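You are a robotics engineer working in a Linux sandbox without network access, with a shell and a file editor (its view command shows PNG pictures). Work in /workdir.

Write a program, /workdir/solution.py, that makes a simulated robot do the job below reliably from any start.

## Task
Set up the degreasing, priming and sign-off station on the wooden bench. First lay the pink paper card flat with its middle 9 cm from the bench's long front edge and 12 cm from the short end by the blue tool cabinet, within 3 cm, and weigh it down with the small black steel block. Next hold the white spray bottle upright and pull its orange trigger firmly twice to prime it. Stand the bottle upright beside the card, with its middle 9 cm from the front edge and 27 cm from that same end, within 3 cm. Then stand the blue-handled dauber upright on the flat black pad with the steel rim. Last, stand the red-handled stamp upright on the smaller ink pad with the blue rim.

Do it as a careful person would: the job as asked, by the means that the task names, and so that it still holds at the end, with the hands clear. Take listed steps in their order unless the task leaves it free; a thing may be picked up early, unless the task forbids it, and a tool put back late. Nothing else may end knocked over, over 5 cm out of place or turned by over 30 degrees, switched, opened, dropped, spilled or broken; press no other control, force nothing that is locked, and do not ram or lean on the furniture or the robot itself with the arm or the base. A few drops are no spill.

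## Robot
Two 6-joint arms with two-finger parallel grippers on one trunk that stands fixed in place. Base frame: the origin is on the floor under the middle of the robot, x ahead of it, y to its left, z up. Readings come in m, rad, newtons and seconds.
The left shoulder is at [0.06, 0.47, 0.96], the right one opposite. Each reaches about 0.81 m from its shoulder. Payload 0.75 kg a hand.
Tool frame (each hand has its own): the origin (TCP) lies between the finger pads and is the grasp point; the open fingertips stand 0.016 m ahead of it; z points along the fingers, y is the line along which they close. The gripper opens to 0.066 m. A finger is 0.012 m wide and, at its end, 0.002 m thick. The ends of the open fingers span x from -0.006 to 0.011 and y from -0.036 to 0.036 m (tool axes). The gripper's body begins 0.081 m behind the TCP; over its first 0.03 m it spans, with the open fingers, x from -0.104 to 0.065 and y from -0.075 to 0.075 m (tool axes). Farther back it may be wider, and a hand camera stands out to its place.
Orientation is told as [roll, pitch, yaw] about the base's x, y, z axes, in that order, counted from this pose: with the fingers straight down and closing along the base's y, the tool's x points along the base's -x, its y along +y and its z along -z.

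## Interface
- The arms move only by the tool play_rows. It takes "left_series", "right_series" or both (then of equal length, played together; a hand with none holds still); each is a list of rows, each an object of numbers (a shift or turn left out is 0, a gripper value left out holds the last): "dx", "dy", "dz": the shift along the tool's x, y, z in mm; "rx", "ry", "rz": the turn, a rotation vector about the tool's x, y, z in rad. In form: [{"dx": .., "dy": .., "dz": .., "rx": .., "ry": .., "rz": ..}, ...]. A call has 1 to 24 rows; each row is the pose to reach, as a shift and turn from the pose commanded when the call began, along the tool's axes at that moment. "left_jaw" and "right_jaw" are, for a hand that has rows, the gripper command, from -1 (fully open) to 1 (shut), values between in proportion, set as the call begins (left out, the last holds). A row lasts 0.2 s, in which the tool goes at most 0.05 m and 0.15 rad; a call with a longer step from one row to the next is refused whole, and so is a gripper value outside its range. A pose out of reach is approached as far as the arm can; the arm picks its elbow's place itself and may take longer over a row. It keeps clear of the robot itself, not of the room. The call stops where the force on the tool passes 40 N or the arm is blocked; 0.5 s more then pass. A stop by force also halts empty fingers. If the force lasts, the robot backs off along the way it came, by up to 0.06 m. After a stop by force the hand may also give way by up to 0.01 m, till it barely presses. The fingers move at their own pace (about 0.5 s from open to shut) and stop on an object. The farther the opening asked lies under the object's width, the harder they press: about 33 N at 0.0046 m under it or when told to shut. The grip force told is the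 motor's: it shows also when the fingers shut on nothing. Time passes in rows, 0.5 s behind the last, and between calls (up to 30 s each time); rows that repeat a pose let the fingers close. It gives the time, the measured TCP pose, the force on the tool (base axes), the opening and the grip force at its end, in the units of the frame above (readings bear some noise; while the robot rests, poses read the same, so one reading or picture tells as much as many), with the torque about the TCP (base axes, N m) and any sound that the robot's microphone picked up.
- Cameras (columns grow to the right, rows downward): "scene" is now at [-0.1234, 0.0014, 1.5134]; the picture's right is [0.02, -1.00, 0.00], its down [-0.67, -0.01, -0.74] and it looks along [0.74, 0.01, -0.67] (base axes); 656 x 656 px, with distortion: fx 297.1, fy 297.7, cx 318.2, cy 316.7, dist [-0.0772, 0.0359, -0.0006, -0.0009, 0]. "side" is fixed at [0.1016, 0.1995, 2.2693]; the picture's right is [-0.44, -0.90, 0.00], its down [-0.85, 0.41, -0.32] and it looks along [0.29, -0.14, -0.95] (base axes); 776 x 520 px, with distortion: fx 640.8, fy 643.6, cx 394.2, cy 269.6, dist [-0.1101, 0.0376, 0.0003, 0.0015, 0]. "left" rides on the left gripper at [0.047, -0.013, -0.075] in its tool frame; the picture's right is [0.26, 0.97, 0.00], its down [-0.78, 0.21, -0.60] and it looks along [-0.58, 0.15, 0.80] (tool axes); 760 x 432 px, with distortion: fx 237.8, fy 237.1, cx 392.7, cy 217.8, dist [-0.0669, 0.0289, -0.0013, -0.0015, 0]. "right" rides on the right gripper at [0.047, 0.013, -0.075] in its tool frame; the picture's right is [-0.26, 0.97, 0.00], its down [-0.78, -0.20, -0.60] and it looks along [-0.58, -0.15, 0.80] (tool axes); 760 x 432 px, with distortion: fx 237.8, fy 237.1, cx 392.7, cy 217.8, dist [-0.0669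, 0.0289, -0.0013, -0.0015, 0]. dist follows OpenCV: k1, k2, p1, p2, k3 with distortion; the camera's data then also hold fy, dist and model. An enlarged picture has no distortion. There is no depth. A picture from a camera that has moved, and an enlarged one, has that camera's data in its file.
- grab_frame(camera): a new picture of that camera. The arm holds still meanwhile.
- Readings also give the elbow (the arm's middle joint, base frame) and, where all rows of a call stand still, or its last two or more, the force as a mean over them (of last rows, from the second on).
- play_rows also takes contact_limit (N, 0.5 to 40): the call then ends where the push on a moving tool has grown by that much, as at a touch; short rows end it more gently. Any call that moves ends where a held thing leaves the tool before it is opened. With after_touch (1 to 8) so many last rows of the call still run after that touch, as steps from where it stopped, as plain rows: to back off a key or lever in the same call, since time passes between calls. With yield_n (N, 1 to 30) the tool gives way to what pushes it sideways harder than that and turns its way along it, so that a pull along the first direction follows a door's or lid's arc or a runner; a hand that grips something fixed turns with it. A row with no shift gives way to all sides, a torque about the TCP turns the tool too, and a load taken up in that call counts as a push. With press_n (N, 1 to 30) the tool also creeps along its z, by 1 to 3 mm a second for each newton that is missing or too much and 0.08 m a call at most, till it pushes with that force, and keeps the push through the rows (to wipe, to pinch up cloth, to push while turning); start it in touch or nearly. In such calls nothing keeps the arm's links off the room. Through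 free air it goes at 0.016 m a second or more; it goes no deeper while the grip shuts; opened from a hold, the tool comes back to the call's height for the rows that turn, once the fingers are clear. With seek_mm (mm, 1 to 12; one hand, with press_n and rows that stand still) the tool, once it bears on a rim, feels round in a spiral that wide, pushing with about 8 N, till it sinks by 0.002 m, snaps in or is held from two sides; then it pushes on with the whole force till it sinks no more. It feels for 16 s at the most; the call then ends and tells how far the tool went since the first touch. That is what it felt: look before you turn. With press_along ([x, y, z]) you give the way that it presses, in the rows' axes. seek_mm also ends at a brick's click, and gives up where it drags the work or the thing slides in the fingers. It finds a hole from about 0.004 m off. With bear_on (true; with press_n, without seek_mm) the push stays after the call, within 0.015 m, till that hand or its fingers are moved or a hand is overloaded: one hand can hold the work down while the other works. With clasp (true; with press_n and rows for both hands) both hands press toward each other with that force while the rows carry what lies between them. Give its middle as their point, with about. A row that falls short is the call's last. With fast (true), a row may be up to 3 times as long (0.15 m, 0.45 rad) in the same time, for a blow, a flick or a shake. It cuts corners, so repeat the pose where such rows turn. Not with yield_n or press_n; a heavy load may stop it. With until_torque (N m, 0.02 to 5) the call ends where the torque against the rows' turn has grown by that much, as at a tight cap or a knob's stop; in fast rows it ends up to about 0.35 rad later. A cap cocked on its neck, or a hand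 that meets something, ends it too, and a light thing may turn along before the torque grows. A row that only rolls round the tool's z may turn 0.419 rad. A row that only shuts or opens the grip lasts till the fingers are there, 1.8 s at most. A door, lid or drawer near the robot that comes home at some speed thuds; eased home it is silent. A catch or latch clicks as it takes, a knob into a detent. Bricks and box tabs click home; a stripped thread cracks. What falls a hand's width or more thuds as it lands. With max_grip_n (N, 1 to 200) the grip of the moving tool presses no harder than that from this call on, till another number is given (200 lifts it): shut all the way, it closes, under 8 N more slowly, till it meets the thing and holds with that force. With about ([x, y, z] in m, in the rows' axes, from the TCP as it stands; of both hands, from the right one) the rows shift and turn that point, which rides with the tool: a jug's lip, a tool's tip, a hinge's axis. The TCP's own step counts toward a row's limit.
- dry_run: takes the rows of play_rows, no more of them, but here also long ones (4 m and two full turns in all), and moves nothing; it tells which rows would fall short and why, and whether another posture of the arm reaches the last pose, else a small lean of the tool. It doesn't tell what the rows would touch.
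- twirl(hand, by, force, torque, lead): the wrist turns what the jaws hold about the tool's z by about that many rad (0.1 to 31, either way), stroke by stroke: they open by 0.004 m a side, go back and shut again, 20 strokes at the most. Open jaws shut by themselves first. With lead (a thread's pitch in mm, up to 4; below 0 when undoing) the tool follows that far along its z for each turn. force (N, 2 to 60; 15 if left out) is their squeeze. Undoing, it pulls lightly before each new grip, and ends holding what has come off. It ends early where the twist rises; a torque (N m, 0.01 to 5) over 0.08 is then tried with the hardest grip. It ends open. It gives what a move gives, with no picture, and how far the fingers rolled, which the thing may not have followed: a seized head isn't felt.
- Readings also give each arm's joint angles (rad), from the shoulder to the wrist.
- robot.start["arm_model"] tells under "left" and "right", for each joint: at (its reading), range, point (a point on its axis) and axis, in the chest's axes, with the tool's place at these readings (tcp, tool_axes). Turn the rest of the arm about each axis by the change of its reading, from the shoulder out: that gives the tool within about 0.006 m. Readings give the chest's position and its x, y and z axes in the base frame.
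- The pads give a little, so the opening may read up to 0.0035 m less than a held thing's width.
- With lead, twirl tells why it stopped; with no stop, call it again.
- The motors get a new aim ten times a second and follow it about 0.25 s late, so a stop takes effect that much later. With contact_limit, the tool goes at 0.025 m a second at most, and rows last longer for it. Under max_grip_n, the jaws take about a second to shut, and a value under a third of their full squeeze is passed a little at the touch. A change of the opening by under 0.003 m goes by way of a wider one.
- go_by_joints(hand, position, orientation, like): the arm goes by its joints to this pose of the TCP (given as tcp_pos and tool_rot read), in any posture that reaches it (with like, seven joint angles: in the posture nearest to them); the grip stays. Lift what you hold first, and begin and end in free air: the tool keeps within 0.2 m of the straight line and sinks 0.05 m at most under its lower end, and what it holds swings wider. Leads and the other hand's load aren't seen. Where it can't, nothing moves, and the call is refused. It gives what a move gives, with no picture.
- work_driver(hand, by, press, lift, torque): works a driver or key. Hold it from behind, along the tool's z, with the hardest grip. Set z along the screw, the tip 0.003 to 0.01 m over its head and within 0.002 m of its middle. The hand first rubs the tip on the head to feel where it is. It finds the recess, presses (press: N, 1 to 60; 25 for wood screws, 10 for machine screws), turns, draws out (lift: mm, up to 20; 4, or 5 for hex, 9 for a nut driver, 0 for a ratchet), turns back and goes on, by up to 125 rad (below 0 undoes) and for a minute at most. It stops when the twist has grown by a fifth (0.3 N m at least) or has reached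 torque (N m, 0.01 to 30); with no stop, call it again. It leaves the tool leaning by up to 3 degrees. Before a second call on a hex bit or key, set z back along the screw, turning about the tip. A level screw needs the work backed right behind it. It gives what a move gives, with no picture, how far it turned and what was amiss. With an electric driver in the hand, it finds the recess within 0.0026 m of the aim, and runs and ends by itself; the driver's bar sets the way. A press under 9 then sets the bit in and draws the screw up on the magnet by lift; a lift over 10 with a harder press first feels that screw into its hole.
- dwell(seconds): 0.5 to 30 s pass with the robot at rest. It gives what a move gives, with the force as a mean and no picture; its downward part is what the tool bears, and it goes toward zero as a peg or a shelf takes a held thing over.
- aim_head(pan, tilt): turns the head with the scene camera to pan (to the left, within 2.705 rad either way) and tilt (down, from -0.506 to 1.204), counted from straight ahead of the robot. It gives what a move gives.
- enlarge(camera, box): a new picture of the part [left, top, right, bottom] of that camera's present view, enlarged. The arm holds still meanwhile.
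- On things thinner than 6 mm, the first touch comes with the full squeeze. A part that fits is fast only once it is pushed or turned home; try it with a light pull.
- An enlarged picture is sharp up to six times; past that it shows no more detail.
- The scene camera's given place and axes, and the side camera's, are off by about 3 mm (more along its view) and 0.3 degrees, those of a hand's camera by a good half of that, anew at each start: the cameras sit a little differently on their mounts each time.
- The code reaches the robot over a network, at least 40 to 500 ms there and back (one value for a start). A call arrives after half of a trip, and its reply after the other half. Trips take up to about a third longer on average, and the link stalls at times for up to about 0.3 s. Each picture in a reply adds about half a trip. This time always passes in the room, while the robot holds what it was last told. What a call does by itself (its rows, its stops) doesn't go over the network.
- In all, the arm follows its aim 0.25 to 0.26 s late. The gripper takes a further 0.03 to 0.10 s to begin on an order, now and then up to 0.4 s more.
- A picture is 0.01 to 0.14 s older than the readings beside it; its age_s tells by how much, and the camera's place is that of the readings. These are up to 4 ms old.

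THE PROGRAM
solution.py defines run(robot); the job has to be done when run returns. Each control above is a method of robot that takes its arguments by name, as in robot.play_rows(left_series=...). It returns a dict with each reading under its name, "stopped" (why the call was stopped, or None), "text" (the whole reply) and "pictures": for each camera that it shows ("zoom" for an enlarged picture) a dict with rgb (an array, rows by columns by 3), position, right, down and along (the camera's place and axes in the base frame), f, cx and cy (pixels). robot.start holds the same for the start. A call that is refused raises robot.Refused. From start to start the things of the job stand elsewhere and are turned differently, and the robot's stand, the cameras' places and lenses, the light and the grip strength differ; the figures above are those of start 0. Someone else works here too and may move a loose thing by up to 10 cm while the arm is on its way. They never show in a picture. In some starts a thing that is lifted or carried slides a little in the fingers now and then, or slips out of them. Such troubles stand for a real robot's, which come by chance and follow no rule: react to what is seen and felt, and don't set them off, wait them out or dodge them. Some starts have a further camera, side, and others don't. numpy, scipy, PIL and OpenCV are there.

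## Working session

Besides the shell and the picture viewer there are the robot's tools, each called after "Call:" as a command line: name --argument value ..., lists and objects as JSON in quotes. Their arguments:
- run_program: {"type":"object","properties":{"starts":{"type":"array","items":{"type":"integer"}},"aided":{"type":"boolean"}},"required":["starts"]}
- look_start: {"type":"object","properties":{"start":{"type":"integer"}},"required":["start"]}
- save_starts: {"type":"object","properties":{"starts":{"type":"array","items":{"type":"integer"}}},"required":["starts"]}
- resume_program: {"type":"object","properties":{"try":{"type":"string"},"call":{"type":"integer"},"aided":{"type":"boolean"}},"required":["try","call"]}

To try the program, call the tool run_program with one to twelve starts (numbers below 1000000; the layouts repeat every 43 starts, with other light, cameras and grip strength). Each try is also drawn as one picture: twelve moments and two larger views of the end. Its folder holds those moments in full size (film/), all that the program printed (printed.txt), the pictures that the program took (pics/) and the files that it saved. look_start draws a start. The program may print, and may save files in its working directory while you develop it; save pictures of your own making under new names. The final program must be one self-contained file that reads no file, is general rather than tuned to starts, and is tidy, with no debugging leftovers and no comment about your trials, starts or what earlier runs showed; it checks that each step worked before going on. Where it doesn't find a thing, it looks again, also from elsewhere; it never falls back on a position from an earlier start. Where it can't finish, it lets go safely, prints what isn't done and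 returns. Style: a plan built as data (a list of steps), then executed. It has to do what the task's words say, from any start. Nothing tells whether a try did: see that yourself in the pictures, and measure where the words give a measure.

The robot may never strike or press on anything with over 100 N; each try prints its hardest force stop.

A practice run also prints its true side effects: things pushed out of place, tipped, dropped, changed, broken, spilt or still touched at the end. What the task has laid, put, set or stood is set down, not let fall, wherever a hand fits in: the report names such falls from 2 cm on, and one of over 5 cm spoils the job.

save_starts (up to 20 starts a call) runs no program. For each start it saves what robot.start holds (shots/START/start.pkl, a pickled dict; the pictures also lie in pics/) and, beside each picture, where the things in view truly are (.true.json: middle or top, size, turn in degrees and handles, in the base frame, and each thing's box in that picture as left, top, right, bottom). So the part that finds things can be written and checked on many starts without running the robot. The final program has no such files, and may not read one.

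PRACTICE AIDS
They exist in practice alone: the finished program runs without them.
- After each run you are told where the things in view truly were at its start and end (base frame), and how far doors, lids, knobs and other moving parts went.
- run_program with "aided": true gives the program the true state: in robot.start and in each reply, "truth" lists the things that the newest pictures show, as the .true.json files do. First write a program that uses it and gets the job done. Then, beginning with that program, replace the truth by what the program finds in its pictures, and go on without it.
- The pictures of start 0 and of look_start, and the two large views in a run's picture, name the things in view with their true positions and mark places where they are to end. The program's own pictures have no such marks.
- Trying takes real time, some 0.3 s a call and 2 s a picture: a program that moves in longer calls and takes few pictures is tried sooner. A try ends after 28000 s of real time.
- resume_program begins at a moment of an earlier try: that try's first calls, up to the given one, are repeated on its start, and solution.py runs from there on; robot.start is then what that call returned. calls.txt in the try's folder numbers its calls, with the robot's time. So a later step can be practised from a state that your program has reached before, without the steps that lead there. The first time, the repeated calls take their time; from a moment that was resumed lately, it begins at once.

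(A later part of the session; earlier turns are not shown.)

```bash
cd /workdir; cat dev/p0_head.py dev/p7_steps.py
```

```text
"""Sets up the degreasing, priming and sign-off station.

The head camera finds the bench and the things on it and maps the wood grain. Pictures from the hands are
matched against that map, which tells where a hand truly is. Every move is checked against a model of the
room before it is played, and every step of PLAN is checked before the next one begins.
Units are metres, radians and newtons; places are in the base frame unless they are said to be on the bench.
"""
import copy
import itertools
from collections import Counter
from contextlib import suppress
from dataclasses import dataclass, field, replace

import cv2
import numpy as np
from scipy.spatial.transform import Rotation

UP = np.array([0.0, 0.0, 1.0])
FINGERS_DOWN = np.diag([-1.0, 1.0, -1.0])
BENCH_HEIGHT = 0.9
BENCH_THICKNESS = 0.04
# How far the top's rounded edges reach beyond where the wood seems to end, at the front and at the short end.
BENCH_ROUNDING = np.array([0.004, 0.0015])
OVEN_FRONT = 0.33

# What the arms keep out of besides the loose things, as x, y and z ranges on the bench.
FURNISHINGS = {
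    "bench": ((0.0, 0.7), (0.0, 2.4), (-0.9, 0.0)),
    "oven": ((OVEN_FRONT, 0.75), (0.035, 0.42), (0.0, 0.53)),
    "oven handle": ((0.253, OVEN_FRONT), (0.05, 0.08), (0.195, 0.43)),
    "oven dial": ((0.302, OVEN_FRONT), (0.09, 0.13), (0.05, 0.095)),
    "cabinet": ((0.18, 0.8), (-0.9, -0.17), (-0.9, 0.14)),
    "jug": ((0.238, 0.39), (0.53, 0.65), (0.0, 0.145)),
    "cup": ((0.083, 0.157), (0.873, 0.947), (0.0, 0.1)),
    "back of the bench": ((0.245, 0.7), (0.7, 1.4), (0.0, 0.065)),
    "scale": ((0.05, 0.29), (1.03, 1.23), (0.0, 0.025)),
}
# The robot's own trunk, and the space in front of it in which the work is looked for, in the base frame.
TRUNK = (-0.4, 0.17), (-0.65, 0.65), (0.0, 0.87)
WORK_SPACE = (0.31, 0.75), (-0.5, 0.6), (0.86, 0.92)


# ---------------------------------------------------------------- the steps

CARD_PLACE = (0.09, 0.12)
BOTTLE_PLACE = (0.09, 0.27)
TRIGGER = np.array([0.044, 0.0, 0.208])
PULL_DEPTH = 0.043
# How far a push on the trigger swings the held bottle's foot toward its nozzle.
SWING = 0.008
SLID_DOWN = "the bottle has slid down in the fingers"


def is_at(room, thing, place, within=0.027):
    return not room.holder(thing) and length(room.bench.inverse().apply(thing.pose.p)[:2] - place) < within


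def slide_to(room, card, place):
    """Slides the card to the place, as clear of the ink pad's own place as can be."""
    pad, middle = room.things["ink pad"], room.bench.apply([*place, 0])
    pad_place = pad.foot(pad.home)

    def choose():
        goals = [(goal, liking + 25 * min(card.foot(goal).spacing(pad_place), 0.0))
                 for goal, liking in goals_about(middle, [card.pose.yaw], (0.009, 0.017))]
        return choose_move(room, card, goals, DRAGS)

    for thing in room.loose(card):
        if not thing.flat and not thing.tall and card.foot().spacing(thing.foot()) < -0.01:
            shift(room, thing, way_aside(room, thing, [card.foot(upright(middle, card.pose.yaw))]))
    drag(room, card, make_way(room, card, choose))


def is_home(room, thing):
    if thing.home is None:
        return True
    distance, angle = length((thing.pose.p - thing.home.p)[:2]), thing.least_turn(thing.pose, thing.home)
    return not room.holder(thing) and distance < 0.046 and abs(angle) < 0.47


def put_back(room, thing):
    """Puts a thing that was set aside back near where it stood, as clear of the card as can be.

    If it cannot be gripped where it lies, it is first dragged to where it can.
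    """
    card, bottle = room.things["card"], room.things["bottle"]
    bottle_place = bottle.foot(upright(room.bench.apply([*BOTTLE_PLACE, 0]), bottle.pose.yaw))
    yaws = thing.pose.yaw + thing.least_turn(thing.pose, thing.home) + np.array([-0.36, -0.18, 0, 0.18, 0.36])
    goals = goals_about(thing.home.p, yaws, (0.02, 0.03, 0.04), 5.0)
    goals = [(goal, liking + 40 * min(thing.foot(goal).spacing(card.foot()), 0.004)
              + 10 * min(thing.foot(goal).spacing(bottle_place), 0.0)) for goal, liking in goals]
    try:
        shift(room, thing, make_way(room, thing, lambda: choose_move(room, thing, goals)))
    except NoWay:
        if any(arm.held for arm in room.arms.values()):
            raise
        drag(room, thing, way_aside(room, thing, holds=DRAGS))
    if is_home(room, thing):
        thing.home = None


def stands_on(room, thing, base):
    x, y, z = base.pose.inverse().apply(thing.pose.p)
    half_x, half_y, _ = base.foot().half
    return not room.holder(thing) and abs(x) < half_x - 0.022 and abs(y) < half_y - 0.016 and z > base.height - 0.003


def stand_on(room, thing, base):
    """Stands the thing near the middle of the base: lengthwise on a pad, and clear of the ink pad on the card.

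    If no arm can take it all the way, it is set down in between and gripped anew.
    """
    def choose(holds=HOLDS):
        middle, yaws = base.pose.apply(UP * base.height), base.pose.yaw + np.radians(ALL_ROUND)
        if base.name == "card":
            pad = room.things["ink pad"]
            goals = [(goal, liking + 30 * min(thing.foot(goal).spacing(pad.foot(pad.home)), 0.02))
                     for goal, liking in goals_about(middle, yaws[::3], (0.008, 0.016))]
        else:
            goals = [(goal, liking - 0.4 * np.sin(goal.yaw - base.pose.yaw) ** 2)
                     for goal, liking in goals_about(middle, yaws, (0.009,), 40.0)]
        return choose_move(room, thing, goals, holds)

    def choose_any_way():
        with suppress(NoWay):
            return make_way(room, thing, choose, base)
        return choose(ROUNDABOUT)

    try:
        move = choose_any_way()
    except NoWay:
        shift(room, thing, way_aside(room, thing, toward=base.pose.p))
        clear_hands(room)
        move = choose_any_way()
    shift(room, thing, move)


def bottle_goals(room, bottle, place, short_by=0.0):
    """Goals at the place and, liked far less, on the way there, from where the other hand can go on."""
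    place = room.bench.apply([*place, 0]) - short_by * bottle.pose.R[:, 0] * [1, 1, 0]
    yaws = bottle.pose.yaw + np.radians(np.arange(-50, 51, 10))
    goals = goals_about(place, yaws, (0.014,))
    for share in np.linspace(0.2, 1.0, 5):
        stop = place + share * (bottle.pose.p - place) * [1, 1, 0]
        goals += [(goal, -0.9 - 3 * length(stop - place)) for goal, _ in goals_about(stop, yaws)]
    return goals


def trigger_touch(bottle_pose):
    """The pose of a shut hand whose fingertips touch the trigger from the front."""
    return bottle_pose * Pose(TRIGGER, tool_turn(np.pi, np.radians(85), True)) * Pose(-FINGERTIP)


def sight_trigger(room, view, bottle):
    """Puts the held bottle's place right, sideways, in height and in turn, by its orange parts seen from the front."""
    orange = Thing("spray head", [part for part in bottle.parts if part[0] == "orange"], bottle.boxes, bottle.mark)
    silhouette = Silhouette(view, orange, bottle.pose, room.bench)
    sideways = bottle.pose.R[:, 1]
    twists = np.array([[*sideways, 0, 0, 0], [*UP, 0, 0, 0], [*(-20 * TRIGGER[0] * sideways), *(20 * UP)]]) * 0.001
    pose = silhouette.climb(bottle.pose, twists, (6, 3, 1, 0.5), 0.025)[1]
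    if silhouette.sighting(pose).fit < GOOD_FIT:
        raise Trouble("the trigger is not to be seen")
    holder = room.holder(bottle)
    bottle.pose, holder.grip = pose, pose.inverse() * holder.pose


def blocks_trigger(grip):
    """Whether this grip on the bottle is so slanting and so high up that a fingertip stands behind the trigger."""
    return grip.R[0, 2] < 0.95 and grip.apply(HOLDS["bottle"].contact)[2] > HOLDS["bottle"].height + 0.005


def is_primed(room, bottle, pulls, place):
    return room.pulls >= pulls


def prime(room, bottle, pulls, place):
    """One hand holds the bottle up by its neck, over its place; the other presses the trigger home."""
    def choose():
        grips, goals = HOLDS["bottle"].grips(), bottle_goals(room, bottle, place, SWING)
        from_behind = grips[grips.R[:, 0, 2] > 0]
        touches = trigger_touch(stack([goal for goal, _ in goals]).shifted(UP * 0.02))
        holder = room.holder(bottle) or min(room.arms.values(), key=lambda arm: arm.shoulder @ bottle.pose.R[:, 0])
        eases = comfort(room, room.other(holder), touches, OPEN, moved=bottle)
        goals = [(goal, liking + ease) for (goal, liking), ease in zip(goals, eases) if np.isfinite(ease)]
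        return choose_move(room, bottle, goals, arms=[holder], grips=from_behind)

    move = make_way(room, bottle, choose)
    carry(room, bottle, move)
    hand = room.other(move.arm)

    def short_of_trigger(distance):
        return trigger_touch(bottle.pose) * Pose(-UP * distance)

    hand.set_gap(OPEN)
    room.look_from(hand, hand.joints_for(short_of_trigger(0.075))[0])
    hand.settle(short_of_trigger(0.04), 0.006)
    sight_trigger(room, room.look(hand), bottle)
    if blocks_trigger(move.arm.grip) and not room.setbacks[SLID_DOWN]:
        raise Trouble(SLID_DOWN)
    hand.set_gap(0.004)
    depth = PULL_DEPTH
    for _ in range(pulls + 3):
        if room.pulls >= pulls:
            break
        for distance in 0.025, 0.012:
            hand.settle(short_of_trigger(distance), 0.003)
            sight_trigger(room, hand.picture(), bottle)
        clicks, sag, ready = room.link.clicks, hand.sag, short_of_trigger(0.025)
        hand.play(hand.line_to(short_of_trigger(-depth).shifted(UP * -0.003)), 0.08)
        hand.move(ready, sag=sag)
        room.pulls += room.link.clicks > clicks
        depth += 0.005 * (room.link.clicks == clicks)
        move.arm.track_load()
    hand.move(short_of_trigger(0.06))
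    room.park(hand)


def stand_at(room, bottle, place):
    """Stands the bottle at the place. If the hand that holds it cannot reach that far, it is gripped anew.

    Its way is then planned once more, for the grip that the hand has truly got.
    """
    def choose():
        return choose_move(room, bottle, bottle_goals(room, bottle, place))

    if room.holder(bottle):
        set_down(room, room.holder(bottle))
    if not is_at(room, bottle, place, within=0.02):
        move = make_way(room, bottle, choose)
        pick_up(room, bottle, move)
        with suppress(NoWay):
            move = choose()
        shift(room, bottle, move)


@dataclass
class Step:
    """`do` and `check` are called with the room, the things that `names` lists, and `details`.

    The later steps do not build on a step that is a `tidying`, so they go on if it has to be given up.
    """
    words: str
    do: callable
    check: callable
    names: tuple
    details: tuple = ()
    tidying: bool = False


PLAN = [
    Step("lay the card at its place", slide_to, is_at, ("card",), (CARD_PLACE,)),
    Step("weigh the card down with the block", stand_on, stands_on, ("block", "card")),
    Step("put the ink pad back, if it was in the way", put_back, is_home, ("ink pad",), tidying=True),
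    Step("hold the bottle upright and pull its trigger twice", prime, is_primed, ("bottle",), (2, BOTTLE_PLACE)),
    Step("stand the bottle beside the card", stand_at, is_at, ("bottle",), (BOTTLE_PLACE,)),
    Step("stand the dauber on the primer pad", stand_on, stands_on, ("dauber", "primer pad")),
    Step("stand the stamp on the ink pad", stand_on, stands_on, ("stamp", "ink pad")),
]


# ---------------------------------------------------------------- carrying out the plan

ROUNDS = 40
SAME_SETBACKS = 4


def clear_hands(room):
    """Sets down whatever is held, and draws both arms back."""
    for arm in sorted(room.arms.values(), key=lambda arm: bool(arm.held)):
        thing = arm.held
        if thing:
            on_bench = upright([*thing.pose.p[:2], room.bench.p[2]], thing.pose.yaw)
            try:
                aside = None if elbow_room(room, thing, on_bench) > 0.002 else way_aside(room, thing)
            except NoWay:
                aside = None
            if aside:
                shift(room, thing, aside)
            else:
                set_down(room, arm)
        cramped = room.clearance(arm, arm.joints, arm.gap)[0] < 0.012 or (room.missing() and not arm.at_rest)
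        if cramped and arm.trace(arm.pose * STAND_OFF) is not None:
            arm.move(arm.pose * STAND_OFF)
        room.park(arm)


def is_done(room, step):
    things = [room.things[name] for name in step.names]
    return all(thing.pose for thing in things) and step.check(room, *things, *step.details)


def next_step(room):
    """The first step whose check fails. The things of the steps before it are then left alone."""
    done = list(itertools.takewhile(lambda step: step in room.given_up or is_done(room, step), PLAN))
    room.finished = [room.things[step.names[0]] for step in done]
    return PLAN[len(done)] if len(done) < len(PLAN) else None


def carry_out_plan(room):
    """Works on the first step that is not done, round by round, until a last look at everything finds none.

    After a setback, the hands are cleared and everything is looked at anew.
    """
    in_doubt = False
    for _ in range(ROUNDS):
        step = None
        try:
            if in_doubt or not next_step(room):
                clear_hands(room)
                room.take_stock()
                in_doubt = False
            if room.missing():
                raise Trouble(f"the {room.missing()[0].name} was not found")
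            step = next_step(room)
            if not step:
                return
            things = [room.things[name] for name in step.names]
            if any(arm.held not in (None, things[0]) for arm in room.arms.values()):
                clear_hands(room)
            step.do(room, *things, *step.details)
        except Moved as news:
            print(f"Planning anew: {news}.")
        except Trouble as trouble:
            print(f"Setback: {trouble}.")
            room.setbacks[str(trouble)] += 1
            in_doubt = True
            if room.setbacks[str(trouble)] >= SAME_SETBACKS:
                if not (step and step.tidying):
                    break
                room.given_up.append(step)
    raise Trouble("there were too many setbacks")


def run(robot):
    room = Room(robot)
    try:
        room.survey()
        carry_out_plan(room)
    except Exception as trouble:
        print(f"Stopping: {trouble}.")
        for _ in range(3):
            try:
                clear_hands(room)
                break
            except Trouble as further:
                print(f"While clearing the hands: {further}.")
    undone = [step.words for step in PLAN if not is_done(room, step)]
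    print("Not done: " + "; ".join(undone) + "." if undone else "All steps are done.")
```

```bash
cd /workdir; cat dev/p5_room.py
```

```text
# ---------------------------------------------------------------- the room

GOOD_FIT = 0.4
NOTABLE_SHIFT = 0.012
FREE_MARGIN = 0.025
SEEN, HIDDEN, GONE = "seen", "hidden", "gone"


class Room:
    """What is known of the bench and of the things on it, and where that leaves the arms free to go."""

    def __init__(self, robot):
        self.link = Link(robot)
        self.arms = self.link.arms
        self.things = make_things()
        self.head = View(robot.start["pictures"]["scene"])
        self.bench, self.grain = None, None
        self.fixed = [("trunk", Block.spanning(Pose(np.zeros(3)), *TRUNK))]
        self.random = np.random.default_rng(1)
        self.finished, self.given_up, self.setbacks, self.pulls = [], [], Counter(), 0

    def other(self, arm):
        return self.arms["left" if arm.side == "right" else "right"]

    def nearest_arm(self, place):
        return min(self.arms.values(), key=lambda arm: length(arm.shoulder - place))

    def holder(self, thing):
        return next((arm for arm in self.arms.values() if arm.held is thing), None)

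    def known(self, *but):
        """The things whose places are known."""
        return [thing for thing in self.things.values() if thing.pose is not None and thing not in but]

    def missing(self):
        return [thing for thing in self.things.values() if thing.pose is None]

    def loose(self, *but):
        return [thing for thing in self.known(*but) if not self.holder(thing)]

    def obstacles(self, *but):
        """Names and boxes of all that is in the room, apart from the arms."""
        return self.fixed + [(thing.name, block) for thing in self.known(*but) for block in thing.blocks()]

    # Looking.

    def zoom(self, points):
        """An enlarged picture of these points from the head, with the arms marked as hiding what is behind them."""
        pixels = self.head.project(points)
        half = np.clip(np.ptp(pixels, axis=0).max() / 2, 54, 320)
        middle = np.clip((pixels.min(0) + pixels.max(0)) / 2, half, np.array(self.head.rgb.shape[1::-1]) - half)
        view = self.link.picture("scene", [int(edge) for edge in (*(middle - half), *(middle + half))])
        for arm in self.arms.values():
            self.hide(view, arm)
        if self.bench:
            view.balance_on(self.bench)
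        return view

    @staticmethod
    def hide(view, arm):
        middles, radii = arm.spheres(arm.joints, finger_spheres(arm.gap))
        depths = (middles[0] - view.pose.p) @ view.pose.R[:, 2]
        for pixel, radius, depth in zip(view.project(middles[0]), radii + 0.012, depths):
            if depth > radius:
                cv2.circle(view.hidden, pixel.astype(int).tolist(), int(view.focal[0] * radius / depth), 1, -1)

    def zoom_on_bench(self, start=0.0, end=0.88):
        return self.zoom(self.bench.apply(corners((-0.02, 0.3), (start - 0.01, end), (0.0,))))

    def find_bench(self):
        for pan, tilt in (None, None), (0.0, 0.75), (-0.2, 0.85), (0.2, 0.65):
            if pan is not None:
                self.link.call("aim_head", pan=pan, tilt=tilt)
                self.head = self.link.picture("scene")
            try:
                return find_bench(self.zoom(corners(*WORK_SPACE)))
            except Trouble:
                continue
        raise Trouble("the bench was not found")

    def survey(self):
        """Draws both arms back, then finds the bench, maps its grain and finds the things."""
        for arm in self.arms.values():
            arm.follow([np.r_[arm.joints[0], arm.REST[1:]], arm.REST])
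        self.bench = self.find_bench()
        self.fixed += [(name, Block.spanning(self.bench, *ranges)) for name, ranges in FURNISHINGS.items()]
        self.grain = GrainMap(self.bench)
        self.take_stock()

    def take_stock(self):
        """With the arms drawn back, finds all things anew from the head, and from the hands what it does not show."""
        overview = self.zoom_on_bench()
        close_views = [self.zoom_on_bench(start, start + 0.3) for start in (0.0, 0.29, 0.58)]
        for view in (*close_views, overview):
            self.grain.add(view)
        for thing in self.loose():
            thing.pose = upright([*thing.pose.p[:2], self.support(thing, thing.pose.p)], thing.pose.yaw)
        for thing in [thing for thing in self.loose() if self.recheck(overview, thing) == GONE]:
            thing.pose = None
        for thing in self.missing():
            thing.pose = self.search(overview, thing)
        for view, thing in itertools.product(close_views, self.loose()):
            if view.sample(thing.pose.apply(thing.points)[None])[1].mean() > 0.7:
                self.recheck(view, thing)
        for thing in self.missing():
            self.scout(thing)
        for thing in self.known():
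            thing.first_seen = thing.first_seen or thing.pose

    def support(self, thing, place):
        """The height of whatever the thing would stand on at this place."""
        tops = [other.height for other in self.loose(thing)
                if other.flat and not thing.flat and other.foot().distance(np.r_[place[:2], other.pose.p[2]]) < 1e-3]
        return self.bench.p[2] + max(tops, default=0.0)

    def search(self, view, thing, least_fit=0.3):
        """The pose at which the picture shows the thing, near its old one if that is known; None if there is none."""
        others, sightings = self.known(thing), []
        for place in spot(view, thing, self.bench, others):
            guess = upright([*place[:2], self.support(thing, place)], 0.0)
            sighting = fit_thing(view, thing, guess, self.bench, others, any_turn=True)
            x, y, _ = self.bench.inverse().apply(sighting.pose.p)
            in_view = sighting.in_view > (0.2 if sighting.fit > 0.6 else 0.3)
            if 0 < x < OVEN_FRONT - 0.015 and y > 0 and in_view and sighting.fit > least_fit:
                sightings.append(sighting)
        return max(sightings, key=lambda sighting: sighting.fit * sighting.breadth).pose if sightings else None

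    def recheck(self, view, thing, refine=True):
        """Tells whether the thing is SEEN at about its place, HIDDEN, or GONE from there, and puts its place right.

        Without `refine`, its place is changed only if the picture plainly shows another.
        """
        others = self.known(thing)
        silhouette = Silhouette(view, thing, thing.pose, self.bench, others, slack=0.025)
        expected = silhouette.sighting(thing.pose)
        if expected.in_view < 0.1:
            return HIDDEN
        found = fit_thing(view, thing, thing.pose, self.bench, others)
        shift = length(found.pose.p - thing.pose.p)
        better = silhouette.score(thing.pose) < 0.7 * silhouette.score(found.pose)
        plain = min(expected.in_view, found.in_view) > 0.3
        if plain and found.fit > GOOD_FIT and shift < 0.028:
            notable = shift > NOTABLE_SHIFT or abs(np.sin(found.pose.yaw - thing.pose.yaw)) > 0.5
            if refine or (better and notable and not thing.tall):
                thing.pose = found.pose
            return SEEN
        if shift < 0.008 and max(expected.fit, found.fit) > GOOD_FIT:
            return SEEN if expected.fit > GOOD_FIT else HIDDEN
        if (expected.in_view > 0.2 and expected.fit < 0.2) or (plain and (better or found.fit < GOOD_FIT)):
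            return GONE
        return HIDDEN

    def track_down(self, thing, view=None, needed=True):
        """Checks the thing's place from the head and, if it is not there, looks for it nearby, also in this view."""
        overview = self.zoom_on_bench()
        sight = self.recheck(overview, thing)
        if sight == SEEN or (sight == HIDDEN and not view):
            return sight
        pose = self.search(overview, thing, 0.5) or (view and not thing.tall and self.search(view, thing, 0.5))
        if pose:
            thing.pose = pose
            return SEEN
        if needed or sight == GONE:
            thing.pose = None
            raise Trouble(f"the {thing.name} is no longer at its place")
        return HIDDEN

    def look(self, arm):
        return arm.look(self.grain, [hull for thing in self.known() for hull in thing.hulls()])

    def watch(self, arm, target=None, view=None):
        """Looks from the hand at what it holds and at what is near. Tells whether the target was seen.

        Raises Moved if one of the other things has changed its place.
        """
        view = view or self.look(arm)
        if arm.held and not arm.held.tall:
            self.measure_slide(view, arm)
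            view = view.covered(arm.held.hulls(arm.held.pose.shifted(-UP * arm.slid)), margin=8)
        sight = HIDDEN
        if target:
            sight = self.recheck(view, target)
            if sight == GONE:
                sight = self.track_down(target, view)
        for thing in self.loose(target):
            before = thing.pose.p
            if length(before - view.pose.p) < 0.32 and self.recheck(view, thing, refine=False) == GONE:
                self.track_down(thing, view, needed=False)
            if length(thing.pose.p - before) > NOTABLE_SHIFT:
                raise Moved(f"the {thing.name} is not where it was")
        return sight == SEEN

    def measure_slide(self, view, arm):
        """Notes how far the held thing has slid down in the fingers."""
        thing, slides = arm.held, np.arange(0, 0.025, 0.002)
        silhouette = Silhouette(view, thing, thing.pose, self.bench, self.known(thing), slack=0.03)
        scores = np.array([silhouette.score(thing.pose.shifted(-UP * slide)) for slide in slides])
        arm.slid = slides[np.argmax(scores >= scores.max() - 0.1 * abs(scores.max()))]

    def take_bearings(self, arm, joints):
        """Finds out where the hand truly is, from places near these joints that show it much of the bench."""
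        grain = self.grain.points[::12, ::12][self.grain.known[::12, ::12] > 0]
        view = arm.picture()
        trials = joints + self.random.uniform(-0.5, 0.5, (400, 6))
        trials = trials[(arm.leeway(trials) > 0.08) & (self.clearance(arm, trials, arm.gap) > 0.06)]
        shown = []
        for trial in trials:
            eye = arm.pose_at(trial) * arm.mount
            shown.append((view.placed(eye).sample(grain[None])[1] & (length(grain - eye.p) < 0.42)).sum())
        for trial in trials[np.argsort(shown)[:-4:-1]]:
            self.travel(arm, trial)
            self.look(arm)
            if arm.strayed < 0.1:
                return
        raise Trouble(f"the {arm.side} hand cannot tell where it is")

    def look_from(self, arm, joints):
        """Goes to these joints and looks from the hand, after taking bearings if need be."""
        for bearings_first in (False, True) if np.isfinite(arm.strayed) else (True,):
            if bearings_first:
                self.take_bearings(arm, joints)
            self.travel(arm, joints)
            view = self.look(arm)
            if arm.strayed < 0.6:
                return view
        raise Trouble(f"the {arm.side} hand cannot tell where it is")

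    def scout(self, thing):
        """Looks for a thing that the head does not show from the hands, high over the bench."""
        for along, heading in itertools.product((0.15, 0.4, 0.65), (0.0, 0.7, -0.7)):
            if thing.pose is not None:
                return
            vantage = Pose(self.bench.apply([0.03, along - 0.15 * heading, 0.33]), tool_turn(heading, 0.9, True))
            arm = self.nearest_arm(vantage.p)
            joints = arm.trace(vantage, 0.0)
            if joints is not None and self.clearance(arm, joints, OPEN)[0] > FREE_MARGIN:
                arm.set_gap(OPEN)
                self.travel(arm, joints[0])
                thing.pose = self.search(self.look(arm), thing, GOOD_FIT)
                self.park(arm)

    # Keeping clear.

    def clearance(self, arm, joints, gap, near=(), moved=None):
        """How far the arm keeps from everything at each set of joints.

        The fingers may come close to what `near` names. `moved` is a thing that will have left its present place.
        """
        middles, radii = arm.spheres(joints, finger_spheres(gap))
        body = len(radii) - 2 * len(FINGER_SPHERES)
        radii[:body] += 0.003
        clear = np.full(len(middles), np.inf)
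        for name, block in self.obstacles(moved, arm.held):
            part = slice(body if name in near else None)
            clear = np.minimum(clear, (block.distance(middles[:, part]) - radii[part]).min(1))
        other = self.other(arm)
        if not other.at_rest:
            theirs, their_radii = other.spheres(other.joints, finger_spheres(other.gap))
            apart = length(middles[:, :, None] - theirs[0]) - radii[:, None] - their_radii
            clear = np.minimum(clear, apart.min((1, 2)))
        return clear

    def route(self, arm, goal):
        """A free way for the empty hand to these joints, found by growing a tree from each end."""
        start, weights = arm.joints, np.array([0.5, 0.5, 0.4, 0.15, 0.2, 0.08])
        ends = np.array([start, goal])
        end_clearances = np.minimum(self.clearance(arm, ends, arm.gap) - 0.003, FREE_MARGIN)

        def is_free(a, b):
            path = np.linspace(a, b, int(length((b - a) * weights) / 0.012) + 2)
            from_ends = length((path[:, None] - ends) * weights)
            needed = np.minimum((end_clearances + 0.15 * from_ends).min(1), FREE_MARGIN)
            return (self.clearance(arm, path, arm.gap) > needed).all()

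        def branch(tree, index):
            return [] if index is None else branch(tree, tree[index][1]) + [tree[index][0]]

        def nearest(tree, joints):
            return int(np.argmin([length((node - joints) * weights) for node, _ in tree]))

        def seedling(root):
            """A tree whose first branch leads from a narrow place out into the open."""
            tree = [(root, None)]
            for _ in range(20):
                trials = tree[-1][0] + 0.02 * unit(self.random.normal(size=(80, 6))) / weights
                space = np.minimum(self.clearance(arm, trials, arm.gap), 2 * FREE_MARGIN) * (arm.leeway(trials) > 0)
                node = trials[np.argmax(space - 0.2 * length((trials - arm.REST) * weights))]
                if is_free(tree[-1][0], node):
                    tree.append((node, len(tree) - 1))
            return tree

        if is_free(start, goal):
            return np.linspace(start, goal, 8)[1:]
        trees, path = (seedling(start), seedling(goal)), None
        for count in range(600):
            tree, far_tree = trees[count % 2], trees[1 - count % 2]
            aim = np.clip(ends[self.random.integers(2)] + self.random.normal(size=6) * [0.4, 0.5, 0.4, 0.7, 0.5, 0.7],
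                          arm.LOW + 0.1, arm.HIGH - 0.1)
            index = nearest(tree, aim)
            stride = aim - tree[index][0]
            node = tree[index][0] + stride * min(1.0, self.random.uniform(0.04, 0.25) / length(stride * weights))
            if is_free(tree[index][0], node):
                tree.append((node, index))
                far_index = nearest(far_tree, node)
                if is_free(node, far_tree[far_index][0]):
                    path = branch(tree, len(tree) - 1) + branch(far_tree, far_index)[::-1]
                    path = path[::-1] if count % 2 else path
                    break
        if path is None:
            raise Trouble(f"no free way was found for the {arm.side} arm")
        path = np.vstack([np.linspace(a, b, 8) for a, b in zip(path, path[1:])])
        for _ in range(40):
            i, j = np.sort(self.random.choice(len(path), 2, replace=False))
            if is_free(path[i], path[j]):
                path[i:j + 1] = np.linspace(path[i], path[j], j - i + 1)
        return path[1:]

    def travel(self, arm, goal):
        if np.abs(arm.joints - goal).max() > 0.06:
            arm.follow(self.route(arm, goal))

    def park(self, arm):
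        self.travel(arm, arm.REST)
```

```bash
cd /workdir; cat dev/p6_handle.py
```

```text
# ---------------------------------------------------------------- planning a move

STAND_OFF = Pose(np.array([0.0, 0.0, -0.06]))
DRAW_BACK = Pose(np.array([0.0, 0.0, -0.045]))
SLIDE_ALLOWANCE = 0.012
DRAG_PRESS = 6.0
UNDERFOOT = ("bench", "card")
ALL_ROUND = tuple(range(0, 360, 10))
DETOURS = 0, 0.015, -0.015, 0.03, -0.03, 0.06, -0.06, 0.1, -0.1


@dataclass
class Hold:
    """How a thing is held, and how high over the bench it is carried.

    The fingers meet it at `height` over one of the `spots` of its foot, with the TCP `depth` short of that point.
    They come from one of the `headings` and `tilts`, in degrees. `weight` is given for a thing that bends the arm.
    `lanes` are distances from the bench's front edge at which the thing may be carried along that edge.
    """
    height: float
    depth: float
    width: float
    tilts: tuple
    headings: tuple
    lifts: tuple = (0.026, 0.045, 0.017)
    cameras_on_top: tuple = (False, True)
    spots: tuple = ((0.0, 0.0),)
    weight: float = 0.0
    lanes: tuple = ()

    def grips(self):
        """A stack of poses of the tool in the thing's frame."""
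        turns = [tool_turn(np.radians(heading), np.radians(tilt), on_top)
                 for heading, tilt, on_top in itertools.product(self.headings, self.tilts, self.cameras_on_top)]
        return stack([Pose(np.array([*spot, self.height]) - axes @ self.contact, axes)
                      for axes in turns for spot in self.spots])

    @property
    def contact(self):
        return np.array([FINGERTIP[0], 0.0, self.depth])

    @property
    def opening(self):
        return min(self.width + 0.028, OPEN)

    @property
    def release(self):
        return min(self.width + 0.018, OPEN)


HOLDS = {
    "block": Hold(0.015, 0.006, 0.03, (0, 15, 30, 45), (0, 180)),
    "ink pad": Hold(0.008, 0.011, 0.06, (0, 15, 30, 38), (0, 180), (0.026, 0.045, 0.017, 0.052),
                    spots=((0, 0), (-0.02, 0), (0.02, 0))),
    "stamp": Hold(0.066, 0.002, 0.026, (15, 30, 38, 45, 52, 60, 66, 75), ALL_ROUND),
    "dauber": Hold(0.062, 0.002, 0.022, (15, 30, 45, 60), ALL_ROUND),
    "bottle": Hold(0.194, 0.005, 0.027, (80, 90), (-30, -20, -10, 0, 10, 20, 30, 172, 180, 188), (0.024, 0.045),
                   (True,), weight=6.0),
}
# The same holds, for taking a thing round the others where there is no way between them.
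ROUNDABOUT = {name: replace(hold, lanes=(0.02, 0.0, -0.02)) for name, hold in HOLDS.items()}
# How a flat thing is dragged under the fingertips.
DRAGS = {
    "card": Hold(0.001, 0.016, 0.004, (30,), ALL_ROUND, (0.0,), (False,), ((0, 0), (0, -0.016), (0, 0.016))),
    "ink pad": Hold(0.013, 0.016, 0.004, (30, 43), ALL_ROUND, (0.0,), spots=((0, 0), (-0.02, 0), (0.02, 0))),
}


@dataclass
class Move:
    """Which arm takes a thing in which grip, where it is to be left, and its poses on the way to above there."""
    arm: Arm
    hold: Hold
    grip: Pose
    goal: Pose
    way: Pose = None


def comfort(room, arm, tools, gap, back=STAND_OFF, near=(), moved=None, weight=0.0):
    """How well the arm can work at each of a stack of tool poses, about 1 at best; minus infinity where it cannot."""
    keys = np.c_[tools.p, tools.R[:, 0], tools.R[:, 2]].round(4) + 0.0
    _, distinct, copies = np.unique(keys, axis=0, return_index=True, return_inverse=True)
    tools = tools[distinct]
    at, before = arm.joints_for(tools), arm.joints_for(tools * back)
    looking_down = -tools.R[:, 2] @ arm.mount.R[:, 2]
    leeway = np.minimum(arm.leeway(at), arm.leeway(before))
    able = (leeway > 0.03) & (np.abs(at - before).max(1) < 1.0) & (looking_down > 0.2)
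    clear = np.zeros(len(at))
    if able.any():
        clear[able] = np.minimum(room.clearance(arm, at[able], gap, (*near, *UNDERFOOT), moved),
                                 room.clearance(arm, before[able], gap, near, moved))
    strain = ramp(at[:, 2], 1.2, 0.7) * (0.1 + 0.2 * weight)
    score = 0.5 * ramp(clear, 0, 0.03) + 0.25 * ramp(leeway, 0, 0.3) + 0.25 * ramp(looking_down, 0.2, 0.85) - strain
    return np.where(clear > 0.003, score, -np.inf)[copies.ravel()]


def keeps_clear(clearances, margin):
    """Whether a way with these clearances keeps its margin, as far as its two ends allow."""
    widening = 0.001 * np.arange(len(clearances)) - 0.002
    needed = np.minimum(clearances[0] + widening, (clearances[-1] + widening)[::-1])
    return (clearances > np.minimum(needed, margin)).all()


def elbow_room(room, thing, pose):
    """How far the thing at this pose is from the others that stand as high, and from the furnishings."""
    others = [other.foot() for other in room.known(thing)
              if other.name not in UNDERFOOT and other.pose.p[2] + other.height > pose.p[2] + 0.003]
    others += [block for name, block in room.fixed if name in ("oven", "jug", "cup")]
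    return min(thing.foot(pose).spacing(other) for other in others)


def headroom(room, thing, pose):
    """How far the thing keeps from the furnishings while it is lowered to this pose."""
    skin = pose.apply(np.vstack([thing.skin, thing.skin + UP * 0.026]))
    return min(block.distance(skin).min() for name, block in room.fixed if name not in UNDERFOOT)


def free_ways(room, thing, goal, lift, lanes=()):
    """Stacks of poses that take the thing at this height over the bench to above the goal, touching nothing."""
    level = max(max(room.support(thing, thing.pose.p), goal.p[2]) + min(lift, 0.026), room.bench.p[2] + lift)
    first, last = (upright([*pose.p[:2], level], pose.yaw) for pose in (thing.pose, goal))
    blocks = [block for name, block in room.obstacles(thing) if name not in UNDERFOOT]
    half_way, to_bench = first.nudged(first.twist_to(last) / 2), room.bench.inverse()
    aside = unit(np.cross(UP, last.p - first.p + [1e-6, 0, 0]))
    routes = [[half_way.shifted(aside * detour)] for detour in DETOURS
              if not detour or to_bench.apply(half_way.p + aside * detour)[:2].min() > 0.035]
    routes += [[Pose(room.bench.apply([lane, *to_bench.apply(end.p)[1:]]), half_way.R) for end in (first, last)]
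               for lane in lanes]
    ways = []
    for stops in routes:
        legs = (between(a, b, 0.008)[1:] for a, b in zip([first, *stops], [*stops, last]))
        poses = stack([first, *itertools.chain(*legs)])
        skin = (poses[:, None] * Pose(thing.skin - UP * np.clip(lift - 0.014, 0.0, SLIDE_ALLOWANCE))).p
        close = [block for block in blocks if block.distance(poses.p).min() < thing.radius + thing.height + 0.02]
        clearances = np.min([block.distance(skin).min(1) for block in close] + [np.ones(len(skin))], axis=0)
        if keeps_clear(clearances, 0.006 if lift == 0 else 0.012):
            ways.append(poses)
    return ways


def path_along(room, thing, move, way):
    """The joints with which the move's arm takes the thing along this way; None if it cannot."""
    arm, hold = move.arm, move.hold
    tools = way * move.grip
    if hold.weight:
        wanted, tools = tools[-1], arm.outward(tools, arm.joints_for(thing.pose * move.grip)[0, 1])
        if length(tools[-1].p - wanted.p) > 0.006:
            return None
    path = arm.trace(tools, 0.0)
    if path is None:
        return None
    clearances = room.clearance(arm, path, hold.width, UNDERFOOT, thing)
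    return path if clearances.min() > 0 and keeps_clear(clearances, 0.012) else None


def rated_moves(room, thing, arm, hold, grips, goals):
    """(score, number of the goal, Move) for all grips and goals at which this arm can take and leave the thing."""
    places = stack([goal for goal, _ in goals])
    taking = (np.ones(1) if arm.held is thing else
              comfort(room, arm, thing.pose * grips, hold.opening, near=[thing.name], weight=hold.weight))
    grips, taking = grips[np.isfinite(taking)], taking[np.isfinite(taking)]
    if not len(taking):
        return []
    off_centre = length((grips * Pose(hold.contact)).p[:, :2])
    taking = taking - 3 * off_centre + room.random.normal(size=len(taking)) * min(0.08 * room.setbacks.total(), 0.2)
    goal_index, grip_index = np.indices((len(goals), len(taking))).reshape(2, -1)
    tools = places[goal_index] * grips[grip_index]
    leaving = comfort(room, arm, tools, hold.release, DRAW_BACK, moved=thing, weight=hold.weight)
    swing = np.abs(arm.joints_for(tools) - arm.joints_for(thing.pose * grips)[grip_index]).max(1)
    scores = (np.minimum(leaving, taking[grip_index]) + (leaving + taking[grip_index]) / 2 - 0.06 * swing
              + np.array([liking for _, liking in goals])[goal_index])
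    return [(scores[n], goal_index[n], Move(arm, hold, grips[grip_index[n]], places[goal_index[n]]))
            for n in np.flatnonzero(np.isfinite(scores) & (swing < 2.6))]


def choose_move(room, thing, goals, holds=HOLDS, arms=None, grips=None):
    """The best way to take the thing to one of the goals, which are (pose, liking) pairs."""
    hold, holder = holds[thing.name], room.holder(thing)
    arms, grips = ([holder], holder.grip[None]) if holder else (arms or room.arms.values(), grips or hold.grips())
    goals = [(goal, liking + 80 * min(space - 0.015, 0.0)) for goal, liking in goals
             if elbow_room(room, thing, goal) > 0.004 and (space := headroom(room, thing, goal)) > 0.005]
    choices = sorted((choice for arm in arms if goals for choice in rated_moves(room, thing, arm, hold, grips, goals)),
                     key=lambda choice: -choice[0])
    ranks = np.unique(np.geomspace(1, len(choices), 70).round().astype(int)) if choices else []
    for lift in hold.lifts:
        ways = {}
        for _, number, move in (choices[rank - 1] for rank in ranks):
            if number not in ways:
                ways[number] = free_ways(room, thing, move.goal, lift, hold.lanes)
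            move.way = next((way for way in ways[number] if path_along(room, thing, move, way) is not None), None)
            if move.way:
                return move
    raise NoWay(f"no way was found to move the {thing.name}")


def goals_about(place, yaws, shifts=(), cost=12.0):
    """Goals at this place and at these distances round it, liked the less the farther off they are."""
    offsets = [np.zeros(3)] + [turn(UP * angle)[:, 0] * shift for shift in shifts for angle in np.arange(8) * np.pi / 4]
    return [(upright(place + offset, yaw), -cost * length(offset)) for offset in offsets for yaw in yaws]


# ---------------------------------------------------------------- picking up and setting down

def reach_for(room, thing, move, clear_by=0.0):
    """Brings the open hand to its grip in stages, and looks before each."""
    arm, gap, planned = move.arm, move.hold.opening, thing.pose
    room.park(room.other(arm))
    far = arm.joints_for(stack([thing.pose * move.grip * Pose(STAND_OFF.p * share) for share in (2.0, 1.5, 1.0)]))
    usable = (arm.leeway(far) > 0) & (np.abs(far - far[-1]).max(1) < 1.0)
    if abs(arm.gap - gap) > 0.004:
        arm.set_gap(gap)
    view = room.look_from(arm, far[np.argmax(np.minimum(room.clearance(arm, far, gap), 0.04) * usable)])
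    for share, within, blocked_at in (0.9, 0.007, 0.03), (0.35, 0.0025, 0.02), (clear_by, 0.002, 0.008):
        if thing.tall and share > 0.3:
            room.track_down(thing)
        seen, view = room.watch(arm, thing, view), None
        change = planned.twist_to(thing.pose)
        if length(change[:3]) > 0.015 or length(change[3:]) > 0.35:
            raise Moved(f"the {thing.name} is not where it was")
        if not seen and not thing.tall and share > 0.3:
            raise Trouble(f"the {arm.side} hand does not see the {thing.name}")
        arm.settle(thing.pose * move.grip * Pose(STAND_OFF.p * share), within * np.array([1, 1, 1.6]), blocked_at)


def pick_up(room, thing, move):
    """Grips the thing and lifts it to the height of its way."""
    arm, hold = move.arm, move.hold
    reach_for(room, thing, move)
    unmoved = length(thing.pose.p - thing.first_seen.p) < NOTABLE_SHIFT
    thing.home = thing.home or (thing.pose if unmoved else thing.first_seen)
    arm.set_gap(0.0)
    if abs(arm.gap - hold.width) > 0.008:
        arm.set_gap(hold.opening)
        raise Trouble(f"the grip on the {thing.name} failed")
    in_hand = arm.pose.inverse() * thing.pose
    arm.grip = in_hand.shifted([0, -in_hand.apply(UP * hold.height)[1], 0]).inverse()
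    arm.held, arm.held_gap, arm.slid = thing, arm.gap, 0.0
    lifted = between(arm.pose, arm.pose.shifted(UP * (move.way.p[0, 2] - thing.pose.p[2])))
    if hold.weight:
        arm.follow(arm.joints_for(arm.outward(lifted, arm.joints[1])), 0.04, sag=arm.sag + arm.bearing(hold.weight))
    else:
        arm.move(lifted[-1])


def carry(room, thing, move):
    """Takes the thing along its way, after picking it up if need be. A light one is looked at every so often."""
    arm = move.arm
    if arm.held is not thing:
        pick_up(room, thing, move)
    if move.hold.weight:
        return arm.follow(arm.joints_for(arm.outward(move.way * arm.grip, arm.joints[1])), 0.1)
    count = len(move.way.p)
    for stretch in np.array_split(np.arange(count), count // 10 + 1):
        room.watch(arm)
        poses = move.way[stretch].shifted(UP * arm.slid)
        path = arm.trace(poses * arm.grip, leeway=-0.08)
        if path is None or room.clearance(arm, path, arm.gap, UNDERFOOT).min() < -0.005:
            raise Trouble(f"the {arm.side} arm cannot take the {thing.name} any farther")
        shortfall = poses.p[0, 2] - thing.pose.p[2]
        if shortfall > 0.006:
            arm.move(arm.pose.shifted(UP * shortfall))
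        arm.follow(path, 0.1)
    room.watch(arm)


def set_down(room, arm, goal=None):
    """Lowers the held thing until it stands, at the goal or else right below, then lets go and draws back."""
    thing, hold = arm.held, HOLDS[arm.held.name]
    if goal is None:
        goal = upright([*thing.pose.p[:2], room.support(thing, thing.pose.p)], thing.pose.yaw)
    else:
        arm.settle(goal.shifted(UP * (0.014 + arm.slid)) * arm.grip, np.array([0.0025, 0.0025, 0.01]))
    sag = arm.sag - arm.bearing(hold.weight)
    for aim in np.arange(arm.slid - 0.005, -0.018, -0.006):
        arm.move(goal.shifted(UP * aim) * arm.grip, 0.025, sag=sag)
        height = thing.pose.p[2] - goal.p[2]
        if height - aim > (0.002 if height < 0.004 else 0.012):
            break
    if height - aim > 0.01:
        arm.move(arm.pose, sag=sag)
    thing.pose, arm.held = upright([*thing.pose.p[:2], goal.p[2]], thing.pose.yaw), None
    arm.set_gap(hold.release)
    arm.move(arm.pose * DRAW_BACK, sag=sag)
    if thing.tall:
        room.track_down(thing)
    elif not room.watch(arm, thing):
        room.park(arm)
        room.take_stock()


def shift(room, thing, move):
    carry(room, thing, move)
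    set_down(room, move.arm, None if move.hold.weight else move.goal)


def drag(room, thing, move):
    """Slides a flat thing over the bench under two fingertips, and looks and corrects until it is at the goal."""
    reach_for(room, thing, move, clear_by=0.2)
    arm, unloaded = move.arm, move.arm.sag
    arm.move(thing.pose * move.grip, 0.02, sag=unloaded - arm.bearing(DRAG_PRESS))
    try:
        for _ in range(4):
            move.grip = thing.pose.inverse() * arm.pose
            on_top = (np.abs(move.grip.apply(FINGERTIP)) < thing.foot().half - 0.004)[:2].all()
            if length(thing.pose.p - move.goal.p) < 0.004 or not on_top:
                break
            ways = free_ways(room, thing, upright(move.goal.p, thing.pose.yaw), 0.0)
            path = next((path for way in ways if (path := path_along(room, thing, move, way)) is not None), None)
            if path is None:
                break
            arm.follow(path, 0.05)
            thing.pose = upright([*(arm.pose * move.grip.inverse()).p[:2], thing.pose.p[2]], thing.pose.yaw)
            if not room.watch(arm, thing):
                break
    finally:
        arm.move(arm.pose.shifted(UP * 0.004), sag=unloaded)
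        arm.move(arm.pose.shifted(UP * 0.045))
    if not room.watch(arm, thing):
        raise Trouble(f"the {thing.name} is not to be seen")


def way_aside(room, thing, kept_free=(), holds=HOLDS, toward=None):
    """The move to a near and roomy spot where the thing can be gripped again, clear of the card and of these boxes.

    A standing thing stays on its side of the bottle's place if it can, so that the bottle will not cut it off.
    With `toward`, the spot is as near to that place as can be, and within reach of the arm that is nearest to there.
    """
    def side_of_bottle(place):
        return room.bench.inverse().apply(place)[1] > BOTTLE_PLACE[1]

    spots = level_grid(room.bench, np.arange(0.04, 0.29, 0.02), np.arange(0.04, 0.8, 0.02)).reshape(-1, 3)
    kept_free = [*kept_free, *(other.foot() for other in room.known(thing) if other.name == "card")]
    near, takers = (thing.pose.p, room.arms.values()) if toward is None else (toward, [room.nearest_arm(toward)])
    angles, goals = (0.0, -0.5, 0.5) if holds is HOLDS else (0.0,), []
    for place, angle in itertools.product(spots[length(spots - thing.pose.p) < 0.3], angles):
        goal = upright(place, thing.pose.yaw + angle)
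        spacing = min([elbow_room(room, thing, goal), *map(thing.foot(goal).spacing, kept_free)])
        if spacing > 0.015 and room.bench.inverse().apply(goal.apply(thing.points))[:, :2].min() > 0.012:
            stretch = max(length(place - room.nearest_arm(place).shoulder), 0.55)
            cut_off = not thing.flat and toward is None and side_of_bottle(place) != side_of_bottle(near)
            effort = length(place - near) + stretch + 0.03 * abs(angle) + 0.25 * cut_off
            goals.append((goal, 15 * min(spacing, 0.04) - 3 * effort))
    grips, gap = HOLDS[thing.name].grips(), HOLDS[thing.name].opening
    in_reach = ((goal, liking) for goal, liking in sorted(goals, key=lambda goal: -goal[1])
                if any(comfort(room, arm, goal * grips, gap, moved=thing).max() > 0 for arm in takers))
    while batch := list(itertools.islice(in_reach, 40)):
        with suppress(NoWay):
            return choose_move(room, thing, batch, holds)
    raise NoWay(f"no spot was found to set the {thing.name} aside")


def make_way(room, thing, choose, *spared):
    """The move that `choose()` finds for the thing, after as few others as it takes have been set aside."""
    movable = [other for other in room.loose(thing, *spared, *room.finished)
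               if other.name in ("stamp", "dauber", "block", "ink pad") and length(other.pose.p - thing.pose.p) < 0.4]
    counts = range(1 if room.holder(thing) else 4)
    for blockers in (some for count in counts for some in itertools.combinations(movable, count)):
        poses = [blocker.pose for blocker in blockers]
        try:
            for blocker in blockers:
                blocker.pose = None
            move = choose()
        except NoWay:
            continue
        finally:
            for blocker, pose in zip(blockers, poses):
                blocker.pose = pose
        kept_free = [*map(thing.foot, move.way[::3]), thing.foot(move.goal), *kept_for_later(room)]
        for blocker in blockers:
            shift(room, blocker, way_aside(room, blocker, kept_free))
        return choose() if blockers else move
    raise NoWay(f"no way was found to move the {thing.name}")


def kept_for_later(room):
    """Boxes round the bottle's way to its place and round the ink pad's own place."""
    bottle, pad = room.things["bottle"], room.things["ink pad"]
    goal = upright(room.bench.apply([*BOTTLE_PLACE, 0]), bottle.pose.yaw)
    return [bottle.foot(pose) for pose in between(bottle.pose, goal, 0.04)] + [pad.foot(pad.home)]
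```

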